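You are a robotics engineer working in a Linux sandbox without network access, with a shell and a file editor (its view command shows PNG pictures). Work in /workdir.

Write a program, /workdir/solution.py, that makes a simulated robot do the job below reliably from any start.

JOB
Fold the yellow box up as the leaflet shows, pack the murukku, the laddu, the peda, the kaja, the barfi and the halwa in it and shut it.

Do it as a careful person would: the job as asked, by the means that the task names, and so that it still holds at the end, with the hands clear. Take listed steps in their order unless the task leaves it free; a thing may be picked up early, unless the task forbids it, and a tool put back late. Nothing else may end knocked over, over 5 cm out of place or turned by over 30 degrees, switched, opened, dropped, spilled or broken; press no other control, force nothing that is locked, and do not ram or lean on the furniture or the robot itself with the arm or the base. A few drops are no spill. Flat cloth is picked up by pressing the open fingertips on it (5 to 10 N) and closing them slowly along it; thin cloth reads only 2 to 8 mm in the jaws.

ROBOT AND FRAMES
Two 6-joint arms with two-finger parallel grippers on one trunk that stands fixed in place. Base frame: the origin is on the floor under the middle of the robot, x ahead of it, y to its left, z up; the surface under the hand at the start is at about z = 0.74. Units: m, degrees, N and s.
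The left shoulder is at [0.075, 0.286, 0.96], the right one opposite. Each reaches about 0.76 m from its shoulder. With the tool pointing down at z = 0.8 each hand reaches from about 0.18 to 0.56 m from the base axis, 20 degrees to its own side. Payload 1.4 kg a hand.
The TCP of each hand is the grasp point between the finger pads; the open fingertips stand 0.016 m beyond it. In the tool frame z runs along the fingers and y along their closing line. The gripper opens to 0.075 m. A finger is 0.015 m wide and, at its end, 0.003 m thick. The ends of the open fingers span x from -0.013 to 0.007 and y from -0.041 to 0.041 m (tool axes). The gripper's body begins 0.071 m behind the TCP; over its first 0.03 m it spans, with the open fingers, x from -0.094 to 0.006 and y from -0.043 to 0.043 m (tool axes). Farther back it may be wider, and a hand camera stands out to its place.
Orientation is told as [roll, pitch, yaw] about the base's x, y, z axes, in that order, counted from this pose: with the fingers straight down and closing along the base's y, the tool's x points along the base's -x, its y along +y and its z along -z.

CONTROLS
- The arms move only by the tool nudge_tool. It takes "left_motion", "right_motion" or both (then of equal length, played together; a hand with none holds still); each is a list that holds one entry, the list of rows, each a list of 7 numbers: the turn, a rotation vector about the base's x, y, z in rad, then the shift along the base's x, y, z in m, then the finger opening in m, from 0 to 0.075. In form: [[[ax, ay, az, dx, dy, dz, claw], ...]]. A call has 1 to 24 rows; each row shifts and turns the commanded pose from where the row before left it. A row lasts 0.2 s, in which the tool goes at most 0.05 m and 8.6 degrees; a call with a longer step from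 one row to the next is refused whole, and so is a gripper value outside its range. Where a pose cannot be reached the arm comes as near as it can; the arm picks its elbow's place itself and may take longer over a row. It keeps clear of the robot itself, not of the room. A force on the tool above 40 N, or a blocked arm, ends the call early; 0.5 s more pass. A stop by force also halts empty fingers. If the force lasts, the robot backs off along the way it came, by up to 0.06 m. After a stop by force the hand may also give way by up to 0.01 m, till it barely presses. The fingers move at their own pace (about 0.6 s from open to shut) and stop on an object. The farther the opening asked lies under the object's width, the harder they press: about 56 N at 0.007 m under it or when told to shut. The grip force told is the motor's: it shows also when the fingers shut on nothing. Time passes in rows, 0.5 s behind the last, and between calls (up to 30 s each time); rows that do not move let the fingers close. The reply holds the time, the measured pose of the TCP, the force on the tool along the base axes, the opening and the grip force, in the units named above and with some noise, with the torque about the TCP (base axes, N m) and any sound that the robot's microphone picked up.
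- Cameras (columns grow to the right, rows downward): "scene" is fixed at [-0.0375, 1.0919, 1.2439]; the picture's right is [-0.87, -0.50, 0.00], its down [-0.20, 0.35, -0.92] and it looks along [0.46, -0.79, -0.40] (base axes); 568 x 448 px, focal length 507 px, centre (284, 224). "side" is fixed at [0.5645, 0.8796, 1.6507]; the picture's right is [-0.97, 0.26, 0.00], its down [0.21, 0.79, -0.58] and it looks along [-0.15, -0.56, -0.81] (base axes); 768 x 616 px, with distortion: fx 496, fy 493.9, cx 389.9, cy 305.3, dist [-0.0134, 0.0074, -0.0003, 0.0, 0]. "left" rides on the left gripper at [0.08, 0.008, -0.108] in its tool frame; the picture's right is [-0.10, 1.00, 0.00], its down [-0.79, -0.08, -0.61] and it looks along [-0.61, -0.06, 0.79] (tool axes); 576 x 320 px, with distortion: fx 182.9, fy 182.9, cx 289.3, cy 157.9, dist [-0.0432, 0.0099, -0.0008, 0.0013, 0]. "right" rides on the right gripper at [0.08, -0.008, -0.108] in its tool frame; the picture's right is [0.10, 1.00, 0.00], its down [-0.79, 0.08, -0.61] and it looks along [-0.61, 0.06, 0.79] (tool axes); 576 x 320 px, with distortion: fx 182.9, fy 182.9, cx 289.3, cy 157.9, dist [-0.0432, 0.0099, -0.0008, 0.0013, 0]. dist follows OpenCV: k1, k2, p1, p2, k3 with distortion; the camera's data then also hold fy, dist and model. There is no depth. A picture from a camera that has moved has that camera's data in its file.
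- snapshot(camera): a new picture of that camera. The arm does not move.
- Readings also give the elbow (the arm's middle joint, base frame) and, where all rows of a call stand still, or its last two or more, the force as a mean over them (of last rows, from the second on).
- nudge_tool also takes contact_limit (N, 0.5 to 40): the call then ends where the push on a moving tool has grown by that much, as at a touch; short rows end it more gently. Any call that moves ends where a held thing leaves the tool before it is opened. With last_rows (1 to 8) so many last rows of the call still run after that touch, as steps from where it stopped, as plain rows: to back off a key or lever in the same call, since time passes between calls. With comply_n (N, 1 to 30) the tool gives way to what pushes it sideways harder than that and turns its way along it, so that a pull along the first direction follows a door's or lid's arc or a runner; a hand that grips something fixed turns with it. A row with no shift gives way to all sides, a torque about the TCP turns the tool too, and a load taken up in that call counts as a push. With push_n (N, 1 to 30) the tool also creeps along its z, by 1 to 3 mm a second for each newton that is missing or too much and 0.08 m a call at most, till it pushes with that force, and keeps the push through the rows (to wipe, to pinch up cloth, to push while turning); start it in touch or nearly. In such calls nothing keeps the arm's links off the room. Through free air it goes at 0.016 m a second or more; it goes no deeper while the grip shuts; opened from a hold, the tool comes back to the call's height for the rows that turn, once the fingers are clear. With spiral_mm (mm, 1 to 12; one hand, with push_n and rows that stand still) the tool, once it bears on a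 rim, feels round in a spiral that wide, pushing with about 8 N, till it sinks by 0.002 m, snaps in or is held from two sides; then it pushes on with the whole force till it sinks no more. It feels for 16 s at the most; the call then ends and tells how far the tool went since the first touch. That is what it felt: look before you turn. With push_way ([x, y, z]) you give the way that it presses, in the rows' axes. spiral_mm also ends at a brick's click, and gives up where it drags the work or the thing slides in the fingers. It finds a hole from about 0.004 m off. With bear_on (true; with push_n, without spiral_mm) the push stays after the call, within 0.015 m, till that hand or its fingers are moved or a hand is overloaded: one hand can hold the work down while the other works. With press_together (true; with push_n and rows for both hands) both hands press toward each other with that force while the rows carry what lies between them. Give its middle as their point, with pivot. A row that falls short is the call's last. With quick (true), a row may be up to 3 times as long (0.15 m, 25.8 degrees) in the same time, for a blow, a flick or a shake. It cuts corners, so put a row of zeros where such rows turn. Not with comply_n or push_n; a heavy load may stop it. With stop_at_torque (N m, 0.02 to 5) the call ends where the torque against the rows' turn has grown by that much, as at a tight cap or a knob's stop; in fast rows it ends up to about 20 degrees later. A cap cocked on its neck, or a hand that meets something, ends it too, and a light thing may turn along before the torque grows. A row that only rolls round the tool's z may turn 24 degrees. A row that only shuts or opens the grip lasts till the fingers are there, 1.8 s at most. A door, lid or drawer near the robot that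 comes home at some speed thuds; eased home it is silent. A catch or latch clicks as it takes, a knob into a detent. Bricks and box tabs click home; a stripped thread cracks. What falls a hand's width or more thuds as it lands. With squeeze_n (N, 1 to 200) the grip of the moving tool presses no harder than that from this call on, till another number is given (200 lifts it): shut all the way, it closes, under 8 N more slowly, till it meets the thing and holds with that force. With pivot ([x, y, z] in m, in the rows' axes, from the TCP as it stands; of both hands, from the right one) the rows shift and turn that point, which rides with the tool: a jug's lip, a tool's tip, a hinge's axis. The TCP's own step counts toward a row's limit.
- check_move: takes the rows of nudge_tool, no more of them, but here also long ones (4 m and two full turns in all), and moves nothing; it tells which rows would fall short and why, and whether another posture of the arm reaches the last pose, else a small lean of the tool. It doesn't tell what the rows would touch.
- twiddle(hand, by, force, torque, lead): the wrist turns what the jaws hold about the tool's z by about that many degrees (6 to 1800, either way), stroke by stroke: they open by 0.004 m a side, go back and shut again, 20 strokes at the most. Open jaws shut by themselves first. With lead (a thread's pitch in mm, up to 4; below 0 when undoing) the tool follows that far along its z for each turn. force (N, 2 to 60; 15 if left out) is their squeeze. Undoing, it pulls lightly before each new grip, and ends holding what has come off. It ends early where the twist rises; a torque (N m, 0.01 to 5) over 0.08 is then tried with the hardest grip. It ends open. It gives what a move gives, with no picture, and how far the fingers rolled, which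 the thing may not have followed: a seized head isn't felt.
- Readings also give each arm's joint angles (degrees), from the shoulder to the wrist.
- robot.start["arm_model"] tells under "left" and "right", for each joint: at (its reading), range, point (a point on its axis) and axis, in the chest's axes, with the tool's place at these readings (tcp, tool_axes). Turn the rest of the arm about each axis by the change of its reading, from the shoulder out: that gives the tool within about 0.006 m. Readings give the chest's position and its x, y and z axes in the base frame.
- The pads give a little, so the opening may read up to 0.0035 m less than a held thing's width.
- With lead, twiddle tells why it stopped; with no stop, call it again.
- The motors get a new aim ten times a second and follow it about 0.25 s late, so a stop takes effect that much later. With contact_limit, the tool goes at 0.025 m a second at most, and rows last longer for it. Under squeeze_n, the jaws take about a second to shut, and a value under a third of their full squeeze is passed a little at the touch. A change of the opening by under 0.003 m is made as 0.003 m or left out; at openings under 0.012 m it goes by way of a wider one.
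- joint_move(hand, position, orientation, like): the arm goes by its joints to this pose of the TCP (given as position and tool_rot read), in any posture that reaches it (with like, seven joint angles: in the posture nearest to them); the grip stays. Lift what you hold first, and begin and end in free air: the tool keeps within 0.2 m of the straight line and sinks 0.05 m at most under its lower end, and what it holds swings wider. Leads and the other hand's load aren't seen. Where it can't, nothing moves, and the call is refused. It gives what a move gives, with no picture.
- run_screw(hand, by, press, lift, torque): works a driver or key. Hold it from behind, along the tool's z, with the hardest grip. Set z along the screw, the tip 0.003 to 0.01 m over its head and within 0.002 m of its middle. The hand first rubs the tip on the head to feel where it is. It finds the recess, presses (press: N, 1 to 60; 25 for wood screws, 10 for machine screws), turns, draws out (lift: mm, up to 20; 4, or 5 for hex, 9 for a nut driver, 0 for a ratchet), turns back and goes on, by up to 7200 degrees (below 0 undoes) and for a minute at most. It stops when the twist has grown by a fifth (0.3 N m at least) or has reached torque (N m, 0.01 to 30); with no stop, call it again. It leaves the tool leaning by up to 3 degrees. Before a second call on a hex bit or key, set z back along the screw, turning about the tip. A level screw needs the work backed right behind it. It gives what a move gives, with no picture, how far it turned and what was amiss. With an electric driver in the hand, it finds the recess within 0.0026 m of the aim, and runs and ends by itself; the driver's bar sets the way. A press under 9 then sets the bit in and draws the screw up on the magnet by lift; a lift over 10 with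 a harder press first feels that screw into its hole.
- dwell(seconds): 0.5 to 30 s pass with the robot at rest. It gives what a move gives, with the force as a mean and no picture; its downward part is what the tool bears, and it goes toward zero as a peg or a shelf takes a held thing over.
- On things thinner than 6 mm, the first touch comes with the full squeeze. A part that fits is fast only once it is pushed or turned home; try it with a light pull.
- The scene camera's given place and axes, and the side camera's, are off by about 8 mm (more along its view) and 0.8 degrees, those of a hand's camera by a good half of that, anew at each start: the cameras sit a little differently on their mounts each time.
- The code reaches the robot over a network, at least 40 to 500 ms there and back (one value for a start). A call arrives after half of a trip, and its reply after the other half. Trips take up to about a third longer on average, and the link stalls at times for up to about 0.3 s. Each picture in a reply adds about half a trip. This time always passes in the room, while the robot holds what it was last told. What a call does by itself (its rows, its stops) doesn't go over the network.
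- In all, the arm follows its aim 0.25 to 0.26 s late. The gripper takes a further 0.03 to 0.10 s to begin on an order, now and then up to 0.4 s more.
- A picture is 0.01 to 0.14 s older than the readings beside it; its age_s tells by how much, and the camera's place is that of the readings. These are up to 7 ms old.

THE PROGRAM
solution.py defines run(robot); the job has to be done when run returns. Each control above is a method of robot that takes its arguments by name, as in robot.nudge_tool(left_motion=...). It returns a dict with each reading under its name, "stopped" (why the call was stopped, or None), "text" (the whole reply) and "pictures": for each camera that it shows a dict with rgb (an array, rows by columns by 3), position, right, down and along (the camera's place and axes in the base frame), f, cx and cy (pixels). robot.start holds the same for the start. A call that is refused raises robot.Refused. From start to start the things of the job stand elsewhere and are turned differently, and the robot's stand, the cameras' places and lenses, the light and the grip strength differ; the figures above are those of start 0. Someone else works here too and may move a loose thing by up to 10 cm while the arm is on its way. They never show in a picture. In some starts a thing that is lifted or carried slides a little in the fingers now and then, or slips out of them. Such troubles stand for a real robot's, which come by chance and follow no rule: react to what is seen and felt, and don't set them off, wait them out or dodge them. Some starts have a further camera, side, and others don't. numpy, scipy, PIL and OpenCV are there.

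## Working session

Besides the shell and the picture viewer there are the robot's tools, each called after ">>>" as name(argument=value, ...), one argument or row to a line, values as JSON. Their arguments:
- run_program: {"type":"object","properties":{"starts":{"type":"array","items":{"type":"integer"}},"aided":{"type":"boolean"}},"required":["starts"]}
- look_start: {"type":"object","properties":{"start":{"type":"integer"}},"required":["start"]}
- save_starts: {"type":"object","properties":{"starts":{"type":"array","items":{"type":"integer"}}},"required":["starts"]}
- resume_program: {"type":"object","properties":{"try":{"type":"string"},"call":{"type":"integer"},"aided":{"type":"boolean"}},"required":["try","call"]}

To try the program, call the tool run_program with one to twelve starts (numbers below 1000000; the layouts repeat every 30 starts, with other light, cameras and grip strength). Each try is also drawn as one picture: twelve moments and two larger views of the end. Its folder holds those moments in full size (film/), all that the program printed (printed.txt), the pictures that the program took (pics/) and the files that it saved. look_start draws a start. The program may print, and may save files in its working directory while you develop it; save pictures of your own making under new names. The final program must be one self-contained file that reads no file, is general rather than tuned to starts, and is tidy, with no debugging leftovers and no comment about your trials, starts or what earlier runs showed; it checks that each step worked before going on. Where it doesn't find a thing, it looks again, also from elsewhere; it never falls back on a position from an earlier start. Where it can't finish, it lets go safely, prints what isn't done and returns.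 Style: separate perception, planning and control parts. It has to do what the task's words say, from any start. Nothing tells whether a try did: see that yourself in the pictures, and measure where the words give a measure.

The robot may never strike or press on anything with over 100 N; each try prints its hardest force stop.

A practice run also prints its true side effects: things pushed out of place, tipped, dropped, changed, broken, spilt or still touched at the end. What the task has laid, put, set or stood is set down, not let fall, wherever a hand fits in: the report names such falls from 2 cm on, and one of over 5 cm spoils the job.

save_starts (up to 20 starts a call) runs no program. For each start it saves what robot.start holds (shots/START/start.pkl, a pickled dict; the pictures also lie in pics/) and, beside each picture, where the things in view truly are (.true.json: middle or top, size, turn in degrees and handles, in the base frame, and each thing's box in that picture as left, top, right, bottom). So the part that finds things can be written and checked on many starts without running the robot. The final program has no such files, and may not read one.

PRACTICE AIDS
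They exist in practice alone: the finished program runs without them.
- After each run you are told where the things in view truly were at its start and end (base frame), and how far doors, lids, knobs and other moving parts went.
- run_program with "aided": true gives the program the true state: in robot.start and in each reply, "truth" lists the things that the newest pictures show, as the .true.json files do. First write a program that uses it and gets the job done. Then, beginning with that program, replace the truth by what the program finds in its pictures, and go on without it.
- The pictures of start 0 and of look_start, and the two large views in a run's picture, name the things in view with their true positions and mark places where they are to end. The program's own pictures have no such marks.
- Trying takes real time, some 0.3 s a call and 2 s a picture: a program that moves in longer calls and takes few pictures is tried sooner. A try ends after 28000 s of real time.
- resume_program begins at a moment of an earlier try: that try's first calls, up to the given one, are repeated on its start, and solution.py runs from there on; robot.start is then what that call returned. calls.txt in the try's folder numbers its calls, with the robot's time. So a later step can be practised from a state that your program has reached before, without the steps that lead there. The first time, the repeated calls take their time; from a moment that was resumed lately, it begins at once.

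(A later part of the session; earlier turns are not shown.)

```bash
cd /workdir && sed -n 266,430p src/c_steps.py; sed -n 222,245p runs/094_start144/log.txt | cut -c1-170
```

```text
        return {hand: path[0] for hand, path in best_pair([options, options[::-1]], "look").items()}

    def move(self, box, target):
        return self.carry(box, target) if box.braced() else self.slide(box, target)

    def slide(self, box, target):
        """Both hands stand on the flat card and slide it."""
        options = []
        for hand in self.hands:
            spots = [(u, 0.05) for u in (-0.06, -0.02, 0.02, 0.06)]
            if box.angles[hand.name + " side"] < 3.0:
                spots = [(-0.12, 0.075), (-0.04, 0.12), (0.02, 0.12)]
            poses, costs = press_poses(box.pose, np.array(spots) * [1, hand.side])
            costs += 3.0 * np.abs(apply(inverse(box.pose), poses[:, :3, 3])[:, 0] - 0.02)
            free = Options(hand, poses[:, None], costs, self.blocks(box), keep=500)
            paths = np.concatenate([free.paths, target @ inverse(box.pose) @ free.paths], 1)
            options.append(Options(hand, paths, 1.0 - free.scores, self.blocks()))
        return best_pair([options, options[::-1]], "slide the box")

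    def carry(self, box, target):
        """Both hands come in from the sides, take the box between them and go out again at the target."""
        options, move = [], target @ inverse(box.pose)
        ahead, left, yaw = grid((0, 12, 24, 34, 42), (8, 16, 24), (-60, -30, 0, 30, 60))
        for hand in self.hands:
            inward = -hand.side * box.pose[:3, 1]
            axes = box.pose @ leaning(ahead, -hand.side * left, yaw)
            touch = placed(axes, apply(box.pose, [0.0, hand.side * 0.098, 0.036]) - bulge(axes, inward) * inward)
            aside = shift(*(-0.022 * inward)) @ touch
            options.append(Options(hand, np.stack([aside, touch, move @ touch, move @ aside], 1), 1.0 + axes[:, 2, 2], self.blocks()))
        return best_pair([options], "move the box")

    def with_hold(self, box, stroke, costs, force, touched, spots, swept=()):
        """Options for one hand to make one of the stroke's paths and for the other to hold the floor down on one of the spots."""
        holds, awkward = press_poses(box.pose, spots)
        return [(Options(worker, stroke.poses, costs, self.blocks(box, touched), stroke.grips, force),
                 Options(helper, holds[:, None], awkward, [*self.blocks(box), *swept], force=-HOLD * Z)) for worker, helper in self.pairs]

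    def raise_side(self, box, name):
        side, ahead, choices = side_of(name), np.arange(0.0, 31.0, 5.0), []
        for along in (-0.015, -0.05):
            stroke = side_stroke(box, name, (box.pose @ shift(along) @ leaning(ahead, -2.0 * side))[:, None], 0.0, 140.0)
            stroke = Stroke(stroke.poses[:, SIDE_KEYS], *(part[SIDE_KEYS] for part in stroke[1:]))
            stroke.poses[:, 1:4] = rocking(box, name, along)
            stroke.poses[:, 0] = shift(*(0.007 * side * box.pose[:3, 1])) @ stroke.poses[:, 1]
            spots = [(along + offset, -side * 0.025) for offset in (-0.025, 0.0, 0.025)]
            pushes = np.where(np.array(SIDE_KEYS) < 130, 6.0, 10.0)[:, None] * stroke.ways
            choices += self.with_hold(box, stroke, ahead / 60 - 8.0 * along, stroke.forces + pushes, (name,), spots)
        return best_pair(choices, "raise the " + name)

    def fold_ear(self, box, name, last):
        """The fingers lean outward and turn along with the ear by some share of its angle."""
        side, angles = side_of(name), ear_angles(box, name, last)
        ahead, left, yaw, share = (column[:, None] for column in grid((0, 12, 24, 34), range(6, 31, 6), range(-150, 151, 25), (0.0, 0.3, 0.6)))
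        axes = box.pose @ leaning(ahead, -side * left, yaw - share * box.frame(name)[2, 1] * np.clip(angles - 60.0, -60.0, 60.0))
        stroke = ear_stroke(box, name, axes, angles)
        costs = 3.0 * (1.0 + axes[:, 0, 2, 2]) + jam_risk(box, name, stroke.poses, angles)
        spots = [(u, -side * v) for u in (-0.06, -0.02, 0.02, 0.06) for v in (0.02, 0.05)]
        return best_pair(self.with_hold(box, stroke, costs, 2.0 * stroke.ways, (name, Box.PARENT[name]), spots), "fold the " + name)

    def tip_over(self, box):
        """One hand takes the box by a front ear and tips it over the front wall's hinge."""
        hinge, options = box.frame("front wall", 0.0), []
        moves = hinge @ turn(Y, np.linspace(0.0, 50.0, 11)) @ inverse(hinge)
        pinches = np.concatenate([box.frame(hand.name + " front ear") @ pinch_poses(
            [(r, -hand.side * t) for r in (0.026, 0.037, 0.048) for t in (0.017, 0.024)], hand.side * 90 + np.arange(-37.5, 38.0, 7.5))
            for hand in self.hands])
        for hand in self.hands:
            free = Options(hand, pinches[:, None] @ shift(z=np.linspace(0.0, -0.06, 4)), np.zeros(len(pinches)), self.blocks(box), 0.034)
            costs = 0.5 * (3.0 + free.paths[:, 0, 2, 2]) - free.scores
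            options.append(Options(hand, moves @ free.paths[:, :1], costs, self.blocks(), force=-6.0 * Z))
        return best_one(options, "tip the box")

    def roll_front(self, box):
        left, yaw, across = grid((-8, -4, 0, 4, 8), (-90, 90), (-0.054, -0.024, 0.0, 0.024, 0.054))
        axes = (box.pose @ shift(y=across) @ leaning(2.0, left, yaw))[:, None]
        stroke = front_stroke(box, axes, [(0,) * 8] + ROLL, 0.0)
        stroke.poses[:, 0, :3, 3] -= 0.012 * box.pose[:3, 0]
        stroke.poses[:, 200:, 2, 3] += 0.012
        spots = [(u, v) for u in (0.005, 0.025, 0.045) for v in (-0.055, -0.04, -0.025, -0.01, 0.01, 0.025, 0.04, 0.055)]
        swept = [panel_block(box.folded({"front wall": 90.0, "wall top": top}), "inner wall").grown(0.006) for top in range(-15, 106, 15)]
        return best_pair(self.with_hold(box, stroke, np.abs(left) / 12 + np.abs(across), 3.5 * stroke.ways + stroke.forces,
                                        FRONT + FRONT_EARS, spots, swept + side_blocks(box, 0.004)), "roll the front wall")

    def lift_lid(self, box, target):
        """One hand draws the box to the target by its front wall and tilts it; the other reaches under a wing."""
        moved, choices = box.at(target), []
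        ahead, left, yaw = grid((0, 8, 16, 24, 32), (45, 55, 65, 75), (-20, 0, 20))
        totals = np.r_[23.0, np.linspace(23.0, 130.0, 9)]
        held = lid_course(box.at(np.array([box.pose, target, tilted(target, 17.0)])), np.array([7.0, 128.0, 7.0]))
        pinches = front_pinches(box)
        for worker, helper in self.pairs:
            axes = target @ leaning(0.0, -worker.side * left) @ turn(-Y, ahead) @ turn(Z, yaw)
            stroke = lid_stroke(moved, axes[:, None], worker.side, totals)
            stroke.poses[:, 0] = stroke.poses[:, 0] @ shift(z=-0.06)
            blocks = self.blocks(lid_course(moved, np.maximum(totals, 31.0)), (worker.name + " wing", "lid"))
            choices.append((Options(worker, stroke.poses, (ahead + 75 - left) / 70, blocks, 0.0, 2.0 * stroke.ways),
                            Options(helper, held.pose @ inverse(box.pose) @ pinches[:, None], 0.5 * (1.0 + pinches[:, 2, 2]),
                                    self.blocks(held, FRONT + FRONT_EARS) + side_blocks(held, 0.004), 0.04)))
        return best_pair(choices, "lift the lid")

    def crease_wings(self, box):
        """Both wings are bitten at once, so that neither hand turns the box."""
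        options = []
        for hand in self.hands:
            name = hand.name + " wing"
            paths, costs = bites(box, name, -hand.side * np.array([0.08, 0.1, 0.12]), -hand.side * np.arange(-40, 51, 10), 108.0)
            options.append(Options(hand, paths, costs, self.blocks(box, (name, "lid")), BITE))
        return best_pair([options], "crease the wings")

    def crease_tuck(self, box):
        """One hand bites the tuck flap while the other holds the front wall."""
        paths, costs = bites(box, "tuck flap", (-0.04, 0.0, 0.04), np.arange(-60, 61, 15), 122.0)
        pinches = front_pinches(box)
        return best_pair([(Options(worker, paths, costs, self.blocks(box, ("tuck flap", "lid")), BITE),
                           Options(helper, pinches[:, None] @ shift(z=np.array([-0.05, 0.0])), 0.5 * (1.0 + pinches[:, 2, 2]),
                                   self.blocks(box, FRONT + FRONT_EARS) + side_blocks(box, 0.004), 0.04))
                          for worker, helper in self.pairs], "crease the tuck flap")

    def pack(self, box, loose, packed):
        """Share the free spots out among the loose sweets and give the plan for the first of them."""
        waiting, sweets = [name for name in SWEETS if name in loose], loose | {name: box.pose @ pose for name, pose in packed.items()}
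        spots = apply(box.pose, free_spots(packed))
        scores, plans = np.full((len(waiting), len(spots)), -100.0), {}
        for (k, name), hand in itertools.product(enumerate(waiting), self.hands):
            options, numbers = transfers(hand, name, sweets[name], spots, self.fixed + panel_blocks(box) + sweet_blocks(sweets, waiting[:k + 1]))
            for spot, best in zip(*np.unique(numbers, return_index=True)):
                if options.scores[best] > scores[k, spot]:
                    scores[k, spot], plans[k, spot] = options.scores[best], {hand: options.paths[best]}
        spot = linear_sum_assignment(scores, maximize=True)[1][0]
        note('pack', waiting[0], spot, scores[linear_sum_assignment(scores, maximize=True)])  # DEV
        if (0, spot) not in plans:
            raise Failure("no hand has room to pack the " + waiting[0])
        return plans[0, spot]

    def lower_lid(self, box):
        first, last = grid((12, 20, 28, 36), (4, 12, 20))
        options = []
        for hand in self.hands:
            stroke, course = wing_stroke(box, hand.side, first[:, None], last[:, None])
            blocks = self.blocks(course, (hand.name + " wing", hand.name + " side", "lid"))
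            options.append(Options(hand, stroke.poses, 1.0 + stroke.poses[:, :, 2, 2].mean(1), blocks, 0.0, stroke.forces + 6.0 * stroke.ways))
        return best_pair([options], "lower the lid")

    def tuck_in(self, box):
        """One hand stands behind the box as a stop while the other tucks the flap in."""
        ahead, left, yaw, across = (column[:, None] for column in grid((25, 32), (-12, 0, 12), (-90, 90), (-0.04, 0.0, 0.04)))
        stroke = tuck_stroke(box, ahead, left, yaw, across)
        costs = (np.abs(left) / 60 + 3.0 * np.abs(across) + (32 - ahead) / 70)[:, 0]
        back = box.pose[:3, 0]
        axes = box.pose @ leaning(*grid((0, 8, 16), (-25, -12, 0, 12, 25), (-60, -30, 0, 30, 60)))
        stops = placed(axes, apply(box.pose, [0.089, 0.0, 0.03]) + np.maximum(bulge(axes, -back), bulge(axes, -back, 0.024)) * back)
        stops = np.stack([shift(*(0.012 * back)) @ stops, stops], 1)
        return best_pair([(Options(worker, stroke.poses, costs, self.blocks(), stroke.grips, stroke.forces),
                           Options(helper, stops, 1.0 + axes[:, 2, 2], self.blocks())) for worker, helper in self.pairs], "tuck the flap in")

    def press_lid(self, box):
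        """Both hands press on the shut lid's front corners, where the flap and the wings stiffen it."""
        options = []
        for hand in self.hands:
            poses, costs = press_poses(box.pose @ shift(z=0.05), [(-0.062, 0.06 * hand.side), (-0.05, 0.075 * hand.side)])
            options.append(Options(hand, poses[:, None], costs, self.blocks(), force=-7.0 * Z))
        return best_pair([options], "press the lid")


#219 bring r -59,-64,128 e 4,-2,-2 F 0,-1,-1 | 
#221 LOOK 334/345 373,216,3 e 2,0,1 
PLAN fold the right back ear r445:-2.89 l329:0.99 gap 32
#222 bring l -60,50,63 e 0,2,-1 F 1,0,0 | 
#223 bring r 113,-142,64 e 0,0,4 F 2,2,0 | 
#225 glance 241,213,2 true 2,0,1
#226 stand l -60,50,3 e 0,1,1 F 0,0,10 | 
PLAN touch l 2.1 tilt 0
#227 hold_down l -60,50,3 e -1,0,1 F 0,1,17 | 
#228 7/53 t1.5 r 129,-124,7 e 6,7,10 F -2,-3,0 | rbe=-8
#229 17/53 t0.2 r 137,-94,15 e 4,0,6 F -4,-3,1 | rbe=15
#230 25/53 t0.0 r 127,-70,24 e 5,-5,-3 F -4,-5,0 | rbe=40 rs=92
#231 30/53 t0.9 r 113,-61,29 e 6,-5,-3 F 1,-1,-2 | rbe=64
#232 36/53 t1.8 r 98,-56,33 e 1,-3,-1 F 4,3,1 | rbe=99
#233 42/53 t2.2 r 79,-53,33 e 2,-8,-2 F 5,4,2 | rbe=129
#234 49/53 t2.2 r 56,-62,31 e 0,-8,-4 F 3,3,-0 | rbe=157 rs=88
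#235 53/53 t1.2 r 46,-74,29 e -1,-9,-9 F 3,3,0 | rbe=168 rs=80
LAG  [r lag -1.1,1.9,-12.2,5.4,3.0,-0.7 51mm 6.0deg]
#237 STOP fold_ear stopped in row 12 (right hand): the arm was blocked (hand on something outside); the commanded pose is now the measured one | 380,212,3 rbe=165 rs=68
#237 FAIL stopped in row 12 (right hand): the arm was blocked (hand on something outside); the commanded pose is now the measured 
#239 STOP retreat stopped in row 3 (right hand): the force on the tool passed its limit at 40 N (the readings are from after the stop); the commanded pose is now the meas
#240 retreat l -60,50,63 e 2,-1,2 F -1,0,-0 | 378,206,2 rbe=166 rs=71
#241 retreat r 28,-93,59 e 6,0,11 F -1,0,-1 | 376,197,2 rbe=97 rs=73
PLAN anchor left t: 435.4 left_position: [0.3207, 0.2597, 0.8205] left_tool_rot: [1.4, 0.8, 33.9] left_force: [0.3, 0
```

```bash
cd /workdir; ls; wc -l src/*
```

```text
__pycache__
dev
old
pics
runs
shots
solution.py
src
start0
tools
view
   349 src/a_base.py
   391 src/b_see.py
   241 src/c_plan.py
   429 src/c_steps.py
   517 src/d_control.py
   404 src/e_job.py
  2331 total
```

```bash
cd /workdir; cat src/d_control.py
```

```text
# ======================================================================== control

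FIRM, GENTLE = 45.0, 3.5    # N with which the jaws squeeze card and sweets
LEAD = 0.1                  # how far a push may put the command beyond the fingertips before the arm counts as blocked


class Hand:
    """One arm: turns wanted true poses into rows of nudge_tool, making up for the joints' friction."""

    def __init__(self, name, start):
        chest = shift(*start["chest position"])
        chest[:3, :3] = Rotation.from_matrix(np.array(start["chest axes"], float).T).as_matrix()
        self.name, self.side = name, side_of(name)
        self.arm = Arm(start["arm_model"][name], chest)
        self.way = np.zeros(6)                                     # the way each joint last turned
        self.run = np.zeros(6)                                     # and how far it has come that way
        self.lags = []                                             # drag terms and lags seen in free air
        self.touches = [0.0]                                       # by how much the fingertips stood lower than thought
        self.variety = 0.0                                         # how much chance counts in its plans; grows with failures
        self.read(start)
        self.arm.eye = inverse(self.arm.chain(self.q)[0]) @ told_pose(start["pictures"][name])
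        self.grip = float(np.clip(self.opening, 0.0, WIDE))
        self.restart()

    def restart(self):
        """Take the measured pose as the commanded one, as the robot does after a stop."""
        self.adrift = True
        self.aim = self.command = self.q                           # joint angles last wanted and commanded
        self.push = np.zeros(3)                                    # force last wanted
        self.sent = self.arm.chain(self.q)[0] @ shift(z=-TIP)      # pose last commanded
        self.rows = []

    def read(self, reply):
        tcp = shift(*reply[self.name + "_position"])
        tcp[:3, :3] = Rotation.from_euler("xyz", reply[self.name + "_tool_rot"], degrees=True).as_matrix()
        self.q = self.arm.angles(tcp @ DOWN @ shift(z=TIP))
        self.opening, self.joints = reply[self.name + "_grip_width"], reply[self.name + "_joint angles"]
        self.force = np.array(reply[self.name + "_force"], float)

    def pose(self):
        """Where the fingertips are, with the links bent by what the motors' lag says they push."""
        lag = self.command - self.q
        band = [self.arm.drag_terms(self.q, np.full(6, way), self.push) @ self.arm.drag for way in (-1.0, 1.0)]
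        torques = Arm.STIFFNESS * np.radians(lag - np.clip(lag, *band))
        return self.arm.pose(self.q - Arm.SAG * torques, self.way)

    def learn_drag(self):
        """After a move in free air, refit the friction to how far the joints trail."""
        terms = self.arm.drag_terms(self.q, self.way, self.push)
        self.lags += list(np.c_[terms, self.command - self.q - terms @ Arm.DRAG_MEAN][np.abs(self.run) > 2.0])
        if self.lags:
            terms, lags = np.array(self.lags)[:, :-1] * Arm.DRAG_SPREAD, np.clip(np.array(self.lags)[:, -1], -2.0, 2.0)
            self.arm.drag = Arm.DRAG_MEAN + Arm.DRAG_SPREAD * np.linalg.solve(terms.T @ terms + 0.1 * np.eye(13), terms.T @ lags)

    def learn_height(self, pose):
        """While the fingertips stand on something, at this pose's height, correct the height of the arm but not of its camera."""
        before = np.median(self.touches)
        self.touches += [np.clip(before + self.tip()[2] - pose[2, 3], -0.006, 0.006)] * 2
        self.arm.errors = self.arm.errors - (np.median(self.touches) - before) * np.isin(np.arange(17), (8, 13))
        note('touch', self.name[0], round(self.touches[-1] * 1000, 1), 'tilt', round(np.degrees(np.arccos(-pose[2, 2]))))  # DEV

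    def tip(self):
        return self.pose()[:3, 3]

    def holding(self):
        return self.grip == 0.0 and self.opening > 0.002

    def goal(self):
        return self.arm.pose(self.aim)

    def postures(self):
        return Postures(self.arm, self.aim, self.grip, self.push)

    def add_row(self, q, push):
        """Queue the row that takes the joints to q while the fingertips push with that force."""
        push = push * LEAD / max(LEAD, norm((self.arm.pose(q + self.arm.give(q, push)) - self.arm.pose(q))[:3, 3]))
        self.way = np.clip(self.way + (q - self.aim + 0.2 * self.arm.give(q, push - self.push)) / 0.06, -1.0, 1.0)
        self.run = np.where(self.run * self.way >= np.abs(self.run), self.run, 0.0) + q - self.aim
        self.command = np.clip(q + self.arm.drag_terms(q, self.way, push) @ self.arm.drag + self.arm.give(q, push),
                               self.arm.limits[:, 0] + 1.2, self.arm.limits[:, 1] - 1.2)
        tcp = self.arm.chain(self.command)[0] @ shift(z=-TIP)
        self.rows.append([*np.radians(turn_between(self.sent, tcp)), *(tcp - self.sent)[:3, 3], self.grip])
        self.aim, self.sent, self.push = q, tcp, push
        self.adrift |= norm(push) > 5.0

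    def to(self, pose=None, grip=None, force=np.zeros(3), step=0.03, rows=1):
        """Queue a straight move to a pose, during which the push changes evenly to the one given."""
        poses = between(self.goal(), self.goal() if pose is None else pose, step)
        path = np.vstack([self.aim, self.aim if pose is None else self.arm.solve(poses)]).clip(*self.arm.limits.T)
        before, opening, count = self.push, self.grip, max(rows, len(poses))
        for part in np.arange(1, count + 1) / count:
            if grip is not None:
                self.grip = float(grip if pose is None else opening * (1.0 - part) + grip * part)
            q = np.array([np.interp(part, np.linspace(0.0, 1.0, len(path)), angles) for angles in path.T])
            self.add_row(q, before + (force - before) * part)
        return self

    def rise(self, height):
        return self.to(shift(z=height) @ self.goal(), step=0.015)

    def back_off(self):
        return self.to(self.goal() @ shift(z=-0.06), step=0.015)

    def parked(self):
        return shift(0.29, 0.38 * self.side, 0.95) @ leaning(15.0, 0.0, 20.0 * self.side)

    def swing(self, way):
        """Queue a move by the joints through these postures."""
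        for q in way:
            count = max(np.abs(q - self.aim).max() / 7.0, norm((self.arm.pose(q) - self.goal())[:3, 3]) / 0.035)
            for step in np.linspace(self.aim, q, int(np.ceil(count - 0.01)) + 1)[1:]:
                self.add_row(step, np.zeros(3))
        return self


class Rig:
    """The robot: both hands and their cameras."""

    def __init__(self, robot):
        self.robot = robot
        self.hands = [Hand(name, robot.start) for name in HANDS]
        self.clicks = 0

    def other(self, hand):
        return self.hands[hand is self.hands[0]]

    def view(self, hand, reply=None):
        picture = (reply or self.robot.snapshot(camera=hand.name))["pictures"][hand.name]
        return View(picture, hand.arm, hand.way, hand.opening, self.other(hand).postures().true)

    def views(self, reply=None):
        return [self.view(hand, reply) for hand in self.hands]

    def play(self, rest=1, squeeze=FIRM):
        """Run the queued rows of one or both hands together, followed by some rows at rest."""
        moving = [hand for hand in self.hands if hand.rows]
        count = max(len(hand.rows) for hand in moving) + rest
        table = np.array([hand.rows + [[0.0] * 6 + [hand.grip]] * (count - len(hand.rows)) for hand in moving])
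        splits = np.ceil(np.maximum(norm(table[..., :3]) / 0.148, norm(table[..., 3:6]) / 0.049).max(0) + 1e-9)
        table[..., :6] /= splits[:, None]
        table = np.repeat(table, splits.astype(int), axis=1)
        for first in range(0, table.shape[1], 24):
            motions = {hand.name + "_motion": [part[first:first + 24].tolist()] for hand, part in zip(moving, table)}
            reply = self.robot.nudge_tool(**motions, squeeze_n=squeeze)
            self.clicks += str(reply.get("heard")).count("click")
            if reply.get("heard"): note('heard', reply["heard"])  # DEV
            for hand in self.hands:
                hand.rows = []
                hand.read(reply)
            short = "".join(reply[key] for key in reply if "out of reach" in key)
            if reply["stopped"] or short:
                self.recover(dict(zip(moving, table[:, first:])), reply["stopped"], short)
                if not reply["stopped"] or "left the tool" in reply["stopped"]:
                    raise Hitch(reply["stopped"] or short)
                raise (Blocked if "blocked" in reply["stopped"] else Failure)(reply["stopped"])

    def push_on(self, rest=1, squeeze=FIRM):
        """Play a piece of a stroke, in which the card is meant to slide along the jaws. Tells whether the arm has kept up its push."""
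        wanted = {hand: (hand.goal(), hand.push) for hand in self.hands}
        for again in (False, True):
            for hand, (goal, push) in wanted.items() if again else ():
                hand.to(goal, force=push, rows=3)
            try:
                self.play(rest, squeeze)
                return True
            except Blocked:
                return False
            except Hitch:
                pass
        return True

    def recover(self, rows, stopped, short):
        """A stop makes the measured poses the commanded ones; a row that falls short leaves the later ones unplayed."""
        settled, last = self.robot.dwell(seconds=1.0), max(map(int, re.findall(r"row (\d+)", short)), default=24)
        for hand in self.hands:
            sent = hand.sent
            hand.read(settled)
            hand.restart()
            if not stopped:
                for row in rows.get(hand, [])[last:][::-1]:
                    sent = placed(turn_by(-np.degrees(row[:3])) @ sent, sent[:3, 3] - row[3:6])
                hand.sent = sent

    def anchor(self, hand):
        """Rows are steps from the commanded pose, so that pose is set anew wherever the robot may have changed it."""
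        orientation = Rotation.from_matrix((hand.sent @ DOWN)[:3, :3]).as_euler("xyz", degrees=True)
        with contextlib.suppress(self.robot.Refused):
            reply = self.robot.joint_move(hand=hand.name, position=hand.sent[:3, 3].tolist(), orientation=orientation.tolist(), like=hand.joints)
            note('anchor', hand.name, reply['text'][:100].replace('\n', ' '))  # DEV
            hand.read(reply)
            hand.adrift = bool(reply["stopped"])

    def bring(self, goals, blocks, squeeze=FIRM):
        """Take the hands through free air to their poses."""
        for hand in self.hands:
            if hand.adrift:
                self.anchor(hand)
        for ways in plan_moves(self.hands, goals, blocks):
            for hand, way in ways.items():
                hand.swing(way).to(rows=1 if abs(hand.grip - hand.opening) < 0.005 else max(1, 5 - len(hand.rows)))
            self.play(0, squeeze)
            for hand in ways:
                if norm(hand.arm.pose(hand.q)[:3, 3] - hand.goal()[:3, 3]) > 0.01:
                    self.anchor(hand)
                else:
                    hand.learn_drag()

    def retreat(self):
        """Stop pushing, let go and draw the hands back from the work, and apart if they are in each other's way."""
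        for hand in self.hands:
            hand.to(hand.pose(), rows=2)
            if hand.opening > 0.001:
                hand.to(grip=np.clip(hand.opening + 0.02, 0.055, WIDE), rows=4)
        with contextlib.suppress(Failure):
            self.play()
        waiting = [hand for hand in self.hands if hand.tip()[2] < TABLE_Z + 0.2]
        for apart, hand in itertools.product((0.0, 0.02, 0.04), self.hands):
            if hand in waiting:
                with contextlib.suppress(Failure):
                    hand.to(shift(0.0, apart * hand.side, apart) @ hand.goal() @ shift(z=apart - 0.06), step=0.015)
                    self.play()
                    waiting.remove(hand)


def follow(rig, hand, stroke, push, most, step, aim=0):
    """Push a flap on along a stroke, feeling out the force that it takes. Gives the index that was reached."""
    points = stroke.poses[:, :3, 3]
    along = np.r_[0.0, np.cumsum(norm(np.diff(points, axis=0)))]
    reached = stalls = 0
    for _ in range(int(3 * along[-1] / step) + 6):
        aim = np.clip(np.searchsorted(along, along[reached] + step), aim, len(points) - 1)
        hand.to(stroke.poses[aim], stroke.grips[aim], stroke.forces[aim] + push * stroke.ways[aim], rows=3)
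        rig.tag = f'{aim}/{len(points) - 1} t{push:.1f}'  # DEV
        pushing = rig.push_on()
        off = norm(points - hand.tip())
        if off.min() > 0.025:
            break
        stalls = stalls + (push >= most) if along[off.argmin()] < along[reached] + 0.002 else 0
        reached = off.argmin()
        if along[reached] > along[-1] - 0.003 or stalls > 1 or not pushing:
            break
        push = np.clip(push + 130.0 * (along[aim] - along[reached]), 0.0, most)
    return reached


def bent_to(box, name, hand):
    """The angle of a flap on whose outer face the shut fingers press."""
    corners = apply(inverse(box.frame(name, 0.0)) @ hand.pose(), [(x, y, 0.0) for x in (-0.006, 0.006) for y in (-0.004, 0.004)])
    return (bearing(corners[:, 0], corners[:, 2]) + np.degrees(CARD / 2 / norm(corners[:, ::2]))).max()


def stand(rig, poses):
    """Set shut fingers down on the card or the table."""
    for hand, pose in poses.items():
        hand.to(shift(z=0.012) @ pose, rows=3).to(pose, rows=4).to(force=-7.0 * Z, rows=4)
    rig.play()
    for hand, pose in poses.items():
        hand.learn_height(pose)


def hold_down(rig, helper, pose):
    stand(rig, {helper: pose})
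    helper.to(pose, force=-HOLD * Z, rows=3)
    rig.play(0)


def let_go(rig, helper):
    helper.to(force=-5.0 * Z, rows=2).to(rows=2).rise(0.06)
    rig.play()


def slide(rig, box, target, plan):
    stand(rig, {hand: first for hand, (first, _) in plan.items()})
    for (hand, (first, last)), move in itertools.product(plan.items(), between(box.pose, target, 0.008, 2.0) @ inverse(box.pose)):
        hand.to(move @ first, force=2.6 * unit((last - first)[:3, 3]) - 7.0 * Z)
    for _ in range(4):
        rig.play()
        short = {hand: (last[:3, 3] - hand.tip()) * [1, 1, 0] for hand, (_, last) in plan.items()}
        if max(map(norm, short.values())) < 0.005:
            break
        for hand in plan:
            hand.to(force=hand.push + 150.0 * short[hand], rows=3)
    else:
        rig.play()
    for hand in plan:
        hand.to(force=-7.0 * Z, rows=3).to(rows=2).rise(0.07)
    rig.play()


def carry(rig, box, target, plan):
    """Squeeze the sides upright between both hands and move the box along the table."""
    for hand, (aside, touch, _, _) in plan.items():
        squeeze = 3.5 * unit((touch - aside)[:3, 3])
        hand.to(aside, step=0.015).to(touch, rows=4).to(force=squeeze, rows=3)
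        for move in between(box.pose, target, 0.012, 3.0) @ inverse(box.pose):
            hand.to(move @ touch, force=squeeze)
    rig.play()
    for hand, (_, _, touch, aside) in plan.items():
        hand.to(touch, rows=3).to(aside, rows=3).rise(0.05)
    rig.play()


def crease_side(rig, box, name, hand, stroke, bend):
    """Press a side that leans far over down to this angle."""
    for push in np.arange(7.0, 24.0, 1.2):
        if bent_to(box, name, hand) > bend or hand.force[2] > 21.0:
            break
        hand.to(stroke.poses[-1], force=push * stroke.ways[-1], rows=2)
        rig.tag = f'{bent_to(box, name, hand):.0f} crease {push:.1f}'  # DEV
        rig.push_on()
    note('bent', round(bent_to(box, name, hand)), 'for', round(bend))  # DEV


def raise_side(rig, box, name, bend, plan):
    """Ratchet a side up by its edge, then bend it so far over that it springs back to upright."""
    (worker, path), (helper, (hold,)) = plan.items()
    stand(rig, {worker: path[0], helper: hold})
    level = shift(z=np.clip(worker.tip()[2] - path[0, 2, 3], -0.003, 0.003))
    box, path = box.at(level @ box.pose), level @ path
    out, first = box.frame(name, 0.0)[:3, 0], max(0.0, box.angles[name] - 2.0)
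    stretch = -np.interp(worker.aim[2], (30.0, 80.0), (6.0, 0.0)) * Z      # a stretched arm rises as it pushes
    for _ in range(6):
        last = 40.0 + 2.2 * first if first < 17.0 else 125.0 if first < 55.0 else 150.0
        flat = first < 9.0
        poses, ways, forces, _ = stroke = side_stroke(box, name, path[3 if flat else -1], first, last)
        seat = path[1] if flat else poses[0]
        down = -np.interp(first, (12.0, 20.0), (5.0, 0.0)) * Z
        forces += np.outer(np.interp(first + np.arange(len(forces)), (5.0, 30.0), (1.0, 0.0)), stretch)
        worker.to(shift(*(0.006 * out)) @ seat, force=down, step=0.008, rows=3).to(seat, force=down, rows=3)
        helper.to(hold, force=-PIN * Z, rows=len(worker.rows)).to(force=forces[0] * [-0.65, -0.65, 0.0] - PIN * Z, rows=6)
        worker.to(force=forces[0] + down, rows=6)
        rig.play()
        slid = out @ (seat[:3, 3] - worker.tip()) - 0.003
        if slid > 0.022:
            break
        if slid > 0.003 and first < 30.0:
            box, path, poses[:] = box.at(shift(*(-slid * out)) @ box.pose), shift(*(-slid * out)) @ path, shift(*(-slid * out)) @ poses
        if flat:
            worker.to(force=forces[0] + down / 2).to(path[2], force=worker.push, rows=7).to(path[3], force=forces[0] + down / 5, rows=7)
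            worker.to(poses[13], force=forces[13] + 6.5 * ways[13], rows=5)
        # An arm that still pushes hard at the end of a call may count as blocked, so the first call takes the side well up.
        reached = follow(rig, worker, stroke, 7.0 if flat else 5.5, *((9.0, 0.011) if last < 90.0 else (7.0, 0.014)), int(42.0 - first))
        if first + reached > 128.0:
            crease_side(rig, box, name, worker, stroke, bend)
        for k in range(reached, max(0, int(80.0 - first)), -14):
            worker.to(poses[k])
        worker.to(placed(poses[0], [*(poses[0, :2, 3] + 0.016 * out[:2]), max(worker.goal()[2, 3], worker.tip()[2])]), rows=5)
        helper.to(force=-HOLD * Z, rows=4)
        rig.play()
        if not first + 3.0 < sprung(first + reached) < 69.0:
            break
        first = sprung(first + reached)
    worker.rise(0.04)
    let_go(rig, helper)


def fold_ear(rig, box, name, last, plan):
    (worker, path), (helper, (hold,)) = plan.items()
    hold_down(rig, helper, hold)
    worker.to(path[0], step=0.012)
    reached = follow(rig, worker, ear_stroke(box, name, path, ear_angles(box, name, last)), 1.5, 2.5, 0.022)
    for k in np.linspace(reached, max(0, reached - 20), 5).astype(int):
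        worker.to(path[k])
    worker.rise(0.065)
    rig.play()
    let_go(rig, helper)


def take_card(rig, hand, pinch, squeeze=FIRM):
    hand.to(pinch, step=0.012).to(rows=1).to(grip=0.0, rows=6)
    rig.play(squeeze=squeeze)
    if not hand.holding():
        raise Failure("the jaws have missed the card")


def tip_over(rig, plan):
    (hand, path), = plan.items()
    take_card(rig, hand, path[0], 25.0)
    for pose in path:
        hand.to(pose, force=-6.0 * Z, rows=2)
    rig.play(squeeze=25.0)
    for pose in path[-2::-1]:
        hand.to(pose, force=-4.0 * Z)
    hand.to(rows=3).to(grip=0.034, rows=3).back_off()
    rig.play(squeeze=25.0)


def roll_front(rig, box, plan):
    """Raise the front wall by its free edge, roll that over the ears and pinch it home."""
    (worker, path), (helper, (hold,)) = plan.items()
    depth = min(0.108 * np.sin(np.radians(box.angles["front wall"])), 0.016)
    poses, _, forces, grips = stroke = front_stroke(box, path[0], front_keys(box), depth)
    aside = shift(*(-0.012 * box.pose[:3, 0])) @ poses[0]
    hold_down(rig, helper, hold)
    worker.to(aside, grips[0], step=0.01).to(rows=1).to(poses[0], force=forces[0] / 2, rows=2).to(force=forces[0], rows=3)
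    helper.to(force=forces[0] * [-0.4, -0.4, 0.0] - HOLD * Z, rows=len(worker.rows))
    rig.play()
    if follow(rig, worker, stroke, 2.0, 8.0, 0.015) > len(poses) - 25:
        pinch_home(rig, box, worker)
    else:
        worker.to(rows=2).rise(TABLE_Z + 0.13 - worker.goal()[2, 3])
    helper.to(force=-HOLD * Z, rows=4)
    rig.play()
    let_go(rig, helper)


def pinch_home(rig, box, hand):
    """Squeeze the two walls together and rock them, which lifts the tabs over the floor. Then stroke them down into their slots."""
    upright = inverse(box.pose) @ hand.goal()

    def at(u, lean):
        return box.pose @ placed(turn(-Y, lean) @ upright, [u, upright[1, 3], 0.011])

    for ahead, firm, light in ((8.0, 50.0, 10.0), (12.0, 60.0, 15.0), (12.0, 60.0, 18.0)):
        hand.to(at(-0.077, 0.0), 0.03, -4.0 * Z, rows=4).to(force=-4.0 * Z, rows=2).to(at(-0.081, 0.0), 0.0, -2.0 * Z, rows=5)
        rig.push_on(3, 16.0)
        for u, lean, squeeze, push in ((-0.081, ahead, 30.0, 0.0), (-0.083, 0.0, firm, 0.0), (-0.083, -6.0, firm, 0.0), (-0.083, -2.0, light, light + 8.0)):
            if rig.clicks < 2:
                hand.to(at(u, lean), force=-push * Z, rows=5)
                rig.push_on(2, squeeze)
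        if rig.clicks > 1:
            break
    hand.to(at(-0.083, 0.0), force=hand.push / 3, rows=2).to(grip=0.016, rows=3).to(grip=0.06, rows=4).rise(0.07)


def lift_lid(rig, box, plan, blocks):
    """Draw the box to its pose, tilt it, put a finger under a wing and swing the lid up with the back wall."""
    (worker, path), (helper, (pinch, flat, raised)) = plan.items()
    take_card(rig, helper, pinch)
    helper.to(flat, step=0.015).to(raised, rows=5)
    rig.play()
    rig.bring({worker: path[0]}, blocks)
    worker.to(path[1], step=0.012)
    rig.play()
    helper.to(tilted(box.pose, -3.0) @ inverse(box.pose) @ flat, force=-3.0 * Z, rows=6)
    rig.play()
    stroke = lid_stroke(box, path[1], worker.side, np.arange(23.0, 133.5))
    for k in range(follow(rig, worker, stroke, 2.5, 4.0, 0.045), 10, -8):
        worker.to(stroke.poses[k])
    worker.back_off()
    rig.play()
    helper.to(flat, rows=4).to(grip=0.04, rows=3).back_off()
    rig.play()


def bite(rig, plan):
    for part in (range(1, 2), range(2, 4), range(4, 8), range(8, 12)):
        for (hand, path), k in itertools.product(plan.items(), part):
            hand.to(path[k], BITE[k], rows=4)
        rig.play(2, 35.0)


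def crease_tuck(rig, plan):
    (worker, path), (helper, (_, pinch)) = plan.items()
    take_card(rig, helper, pinch)
    bite(rig, {worker: path})
    helper.to(grip=0.04, rows=3).back_off()
    rig.play()


def pick(rig, hand, path):
    above, near, take = path
    hand.to(near).to(take, step=0.008).to(rows=1).to(grip=0.0, rows=2)
    rig.play(squeeze=GENTLE)
    hand.to(above, step=0.015)
    rig.play(squeeze=GENTLE)


def put(rig, hand, path):
    above, near, place = path
    hand.to(near, step=0.018).to(shift(z=-0.001) @ place, step=0.008)
    rig.play(squeeze=GENTLE)
    hand.to(grip=min(hand.opening + 0.012, WIDE), rows=2).to(above, step=0.015)
    rig.play(squeeze=GENTLE)


def lower_lid(rig, box, plan):
    """Squeeze the wings in between two fingertips and swing the lid down until they stick inside the sides."""
    strokes, squeeze = {hand: wing_stroke(box, hand.side, 0.0, 0.0)[0] for hand in plan}, 5.5
    for part in ([0, 1], [2], [3], [3], [4, 5, 6, 7], [8, 9, 10], [11, 12, 13], [14, 15], [16, 17, 18]):
        for (hand, path), k in itertools.product(plan.items(), part):
            hand.to(path[k], force=strokes[hand].forces[k] + squeeze * strokes[hand].ways[k], rows=3)
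        rig.tag = f'{part[-1]} s{squeeze:.1f}'  # DEV
        rig.play()
        if part[-1] > 2:
            short = sum(strokes[hand].ways[-1] @ (path[part[-1], :3, 3] - hand.tip()) for hand, path in plan.items())
            squeeze = np.clip(squeeze + 120.0 * short, 3.0, 9.0)
    for hand, path in plan.items():
        hand.to(rows=4).to(shift(*(-0.025 * strokes[hand].ways[-1])) @ path[-1], rows=3).rise(0.05)
    rig.play()


def tuck_in(rig, box, plan):
    (worker, path), (helper, (behind, stop)) = plan.items()
    ahead = box.pose[:3, 0]

    def gets_to(pose, push, press):
        worker.to(pose, force=push * ahead - press * Z, rows=3)
        helper.to(stop, force=-0.8 * push * ahead, rows=3)
        rig.push_on()
        return ahead @ ((pose - stop)[:3, 3] - worker.tip() + helper.tip()) < 0.007

    helper.to(behind, step=0.015).to(stop, rows=3)
    rig.play()
    for pose, (*_, push, press) in zip(path[1:], TUCK[1:]):
        if not gets_to(pose, push, press) and push == TUCK[:, 4].max():
            if not any(gets_to(shift(z=0.005 * more) @ pose, push + more, 0.0) for more in (1.0, 2.0, 3.0)):
                raise Failure("the tuck flap has caught on the front wall")
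    helper.to(rows=2).to(behind, rows=2).rise(0.06)
    worker.to(grip=worker.grip + 0.006, force=worker.push, rows=3).to(rows=3).rise(0.06)
    rig.play()


def press_lid(rig, plan):
    for hand, (pose,) in plan.items():
        hand.to(pose, step=0.012).to(force=-7.0 * Z, rows=4).to(force=-7.0 * Z, rows=3).to(rows=3).rise(0.06)
    rig.play()
```

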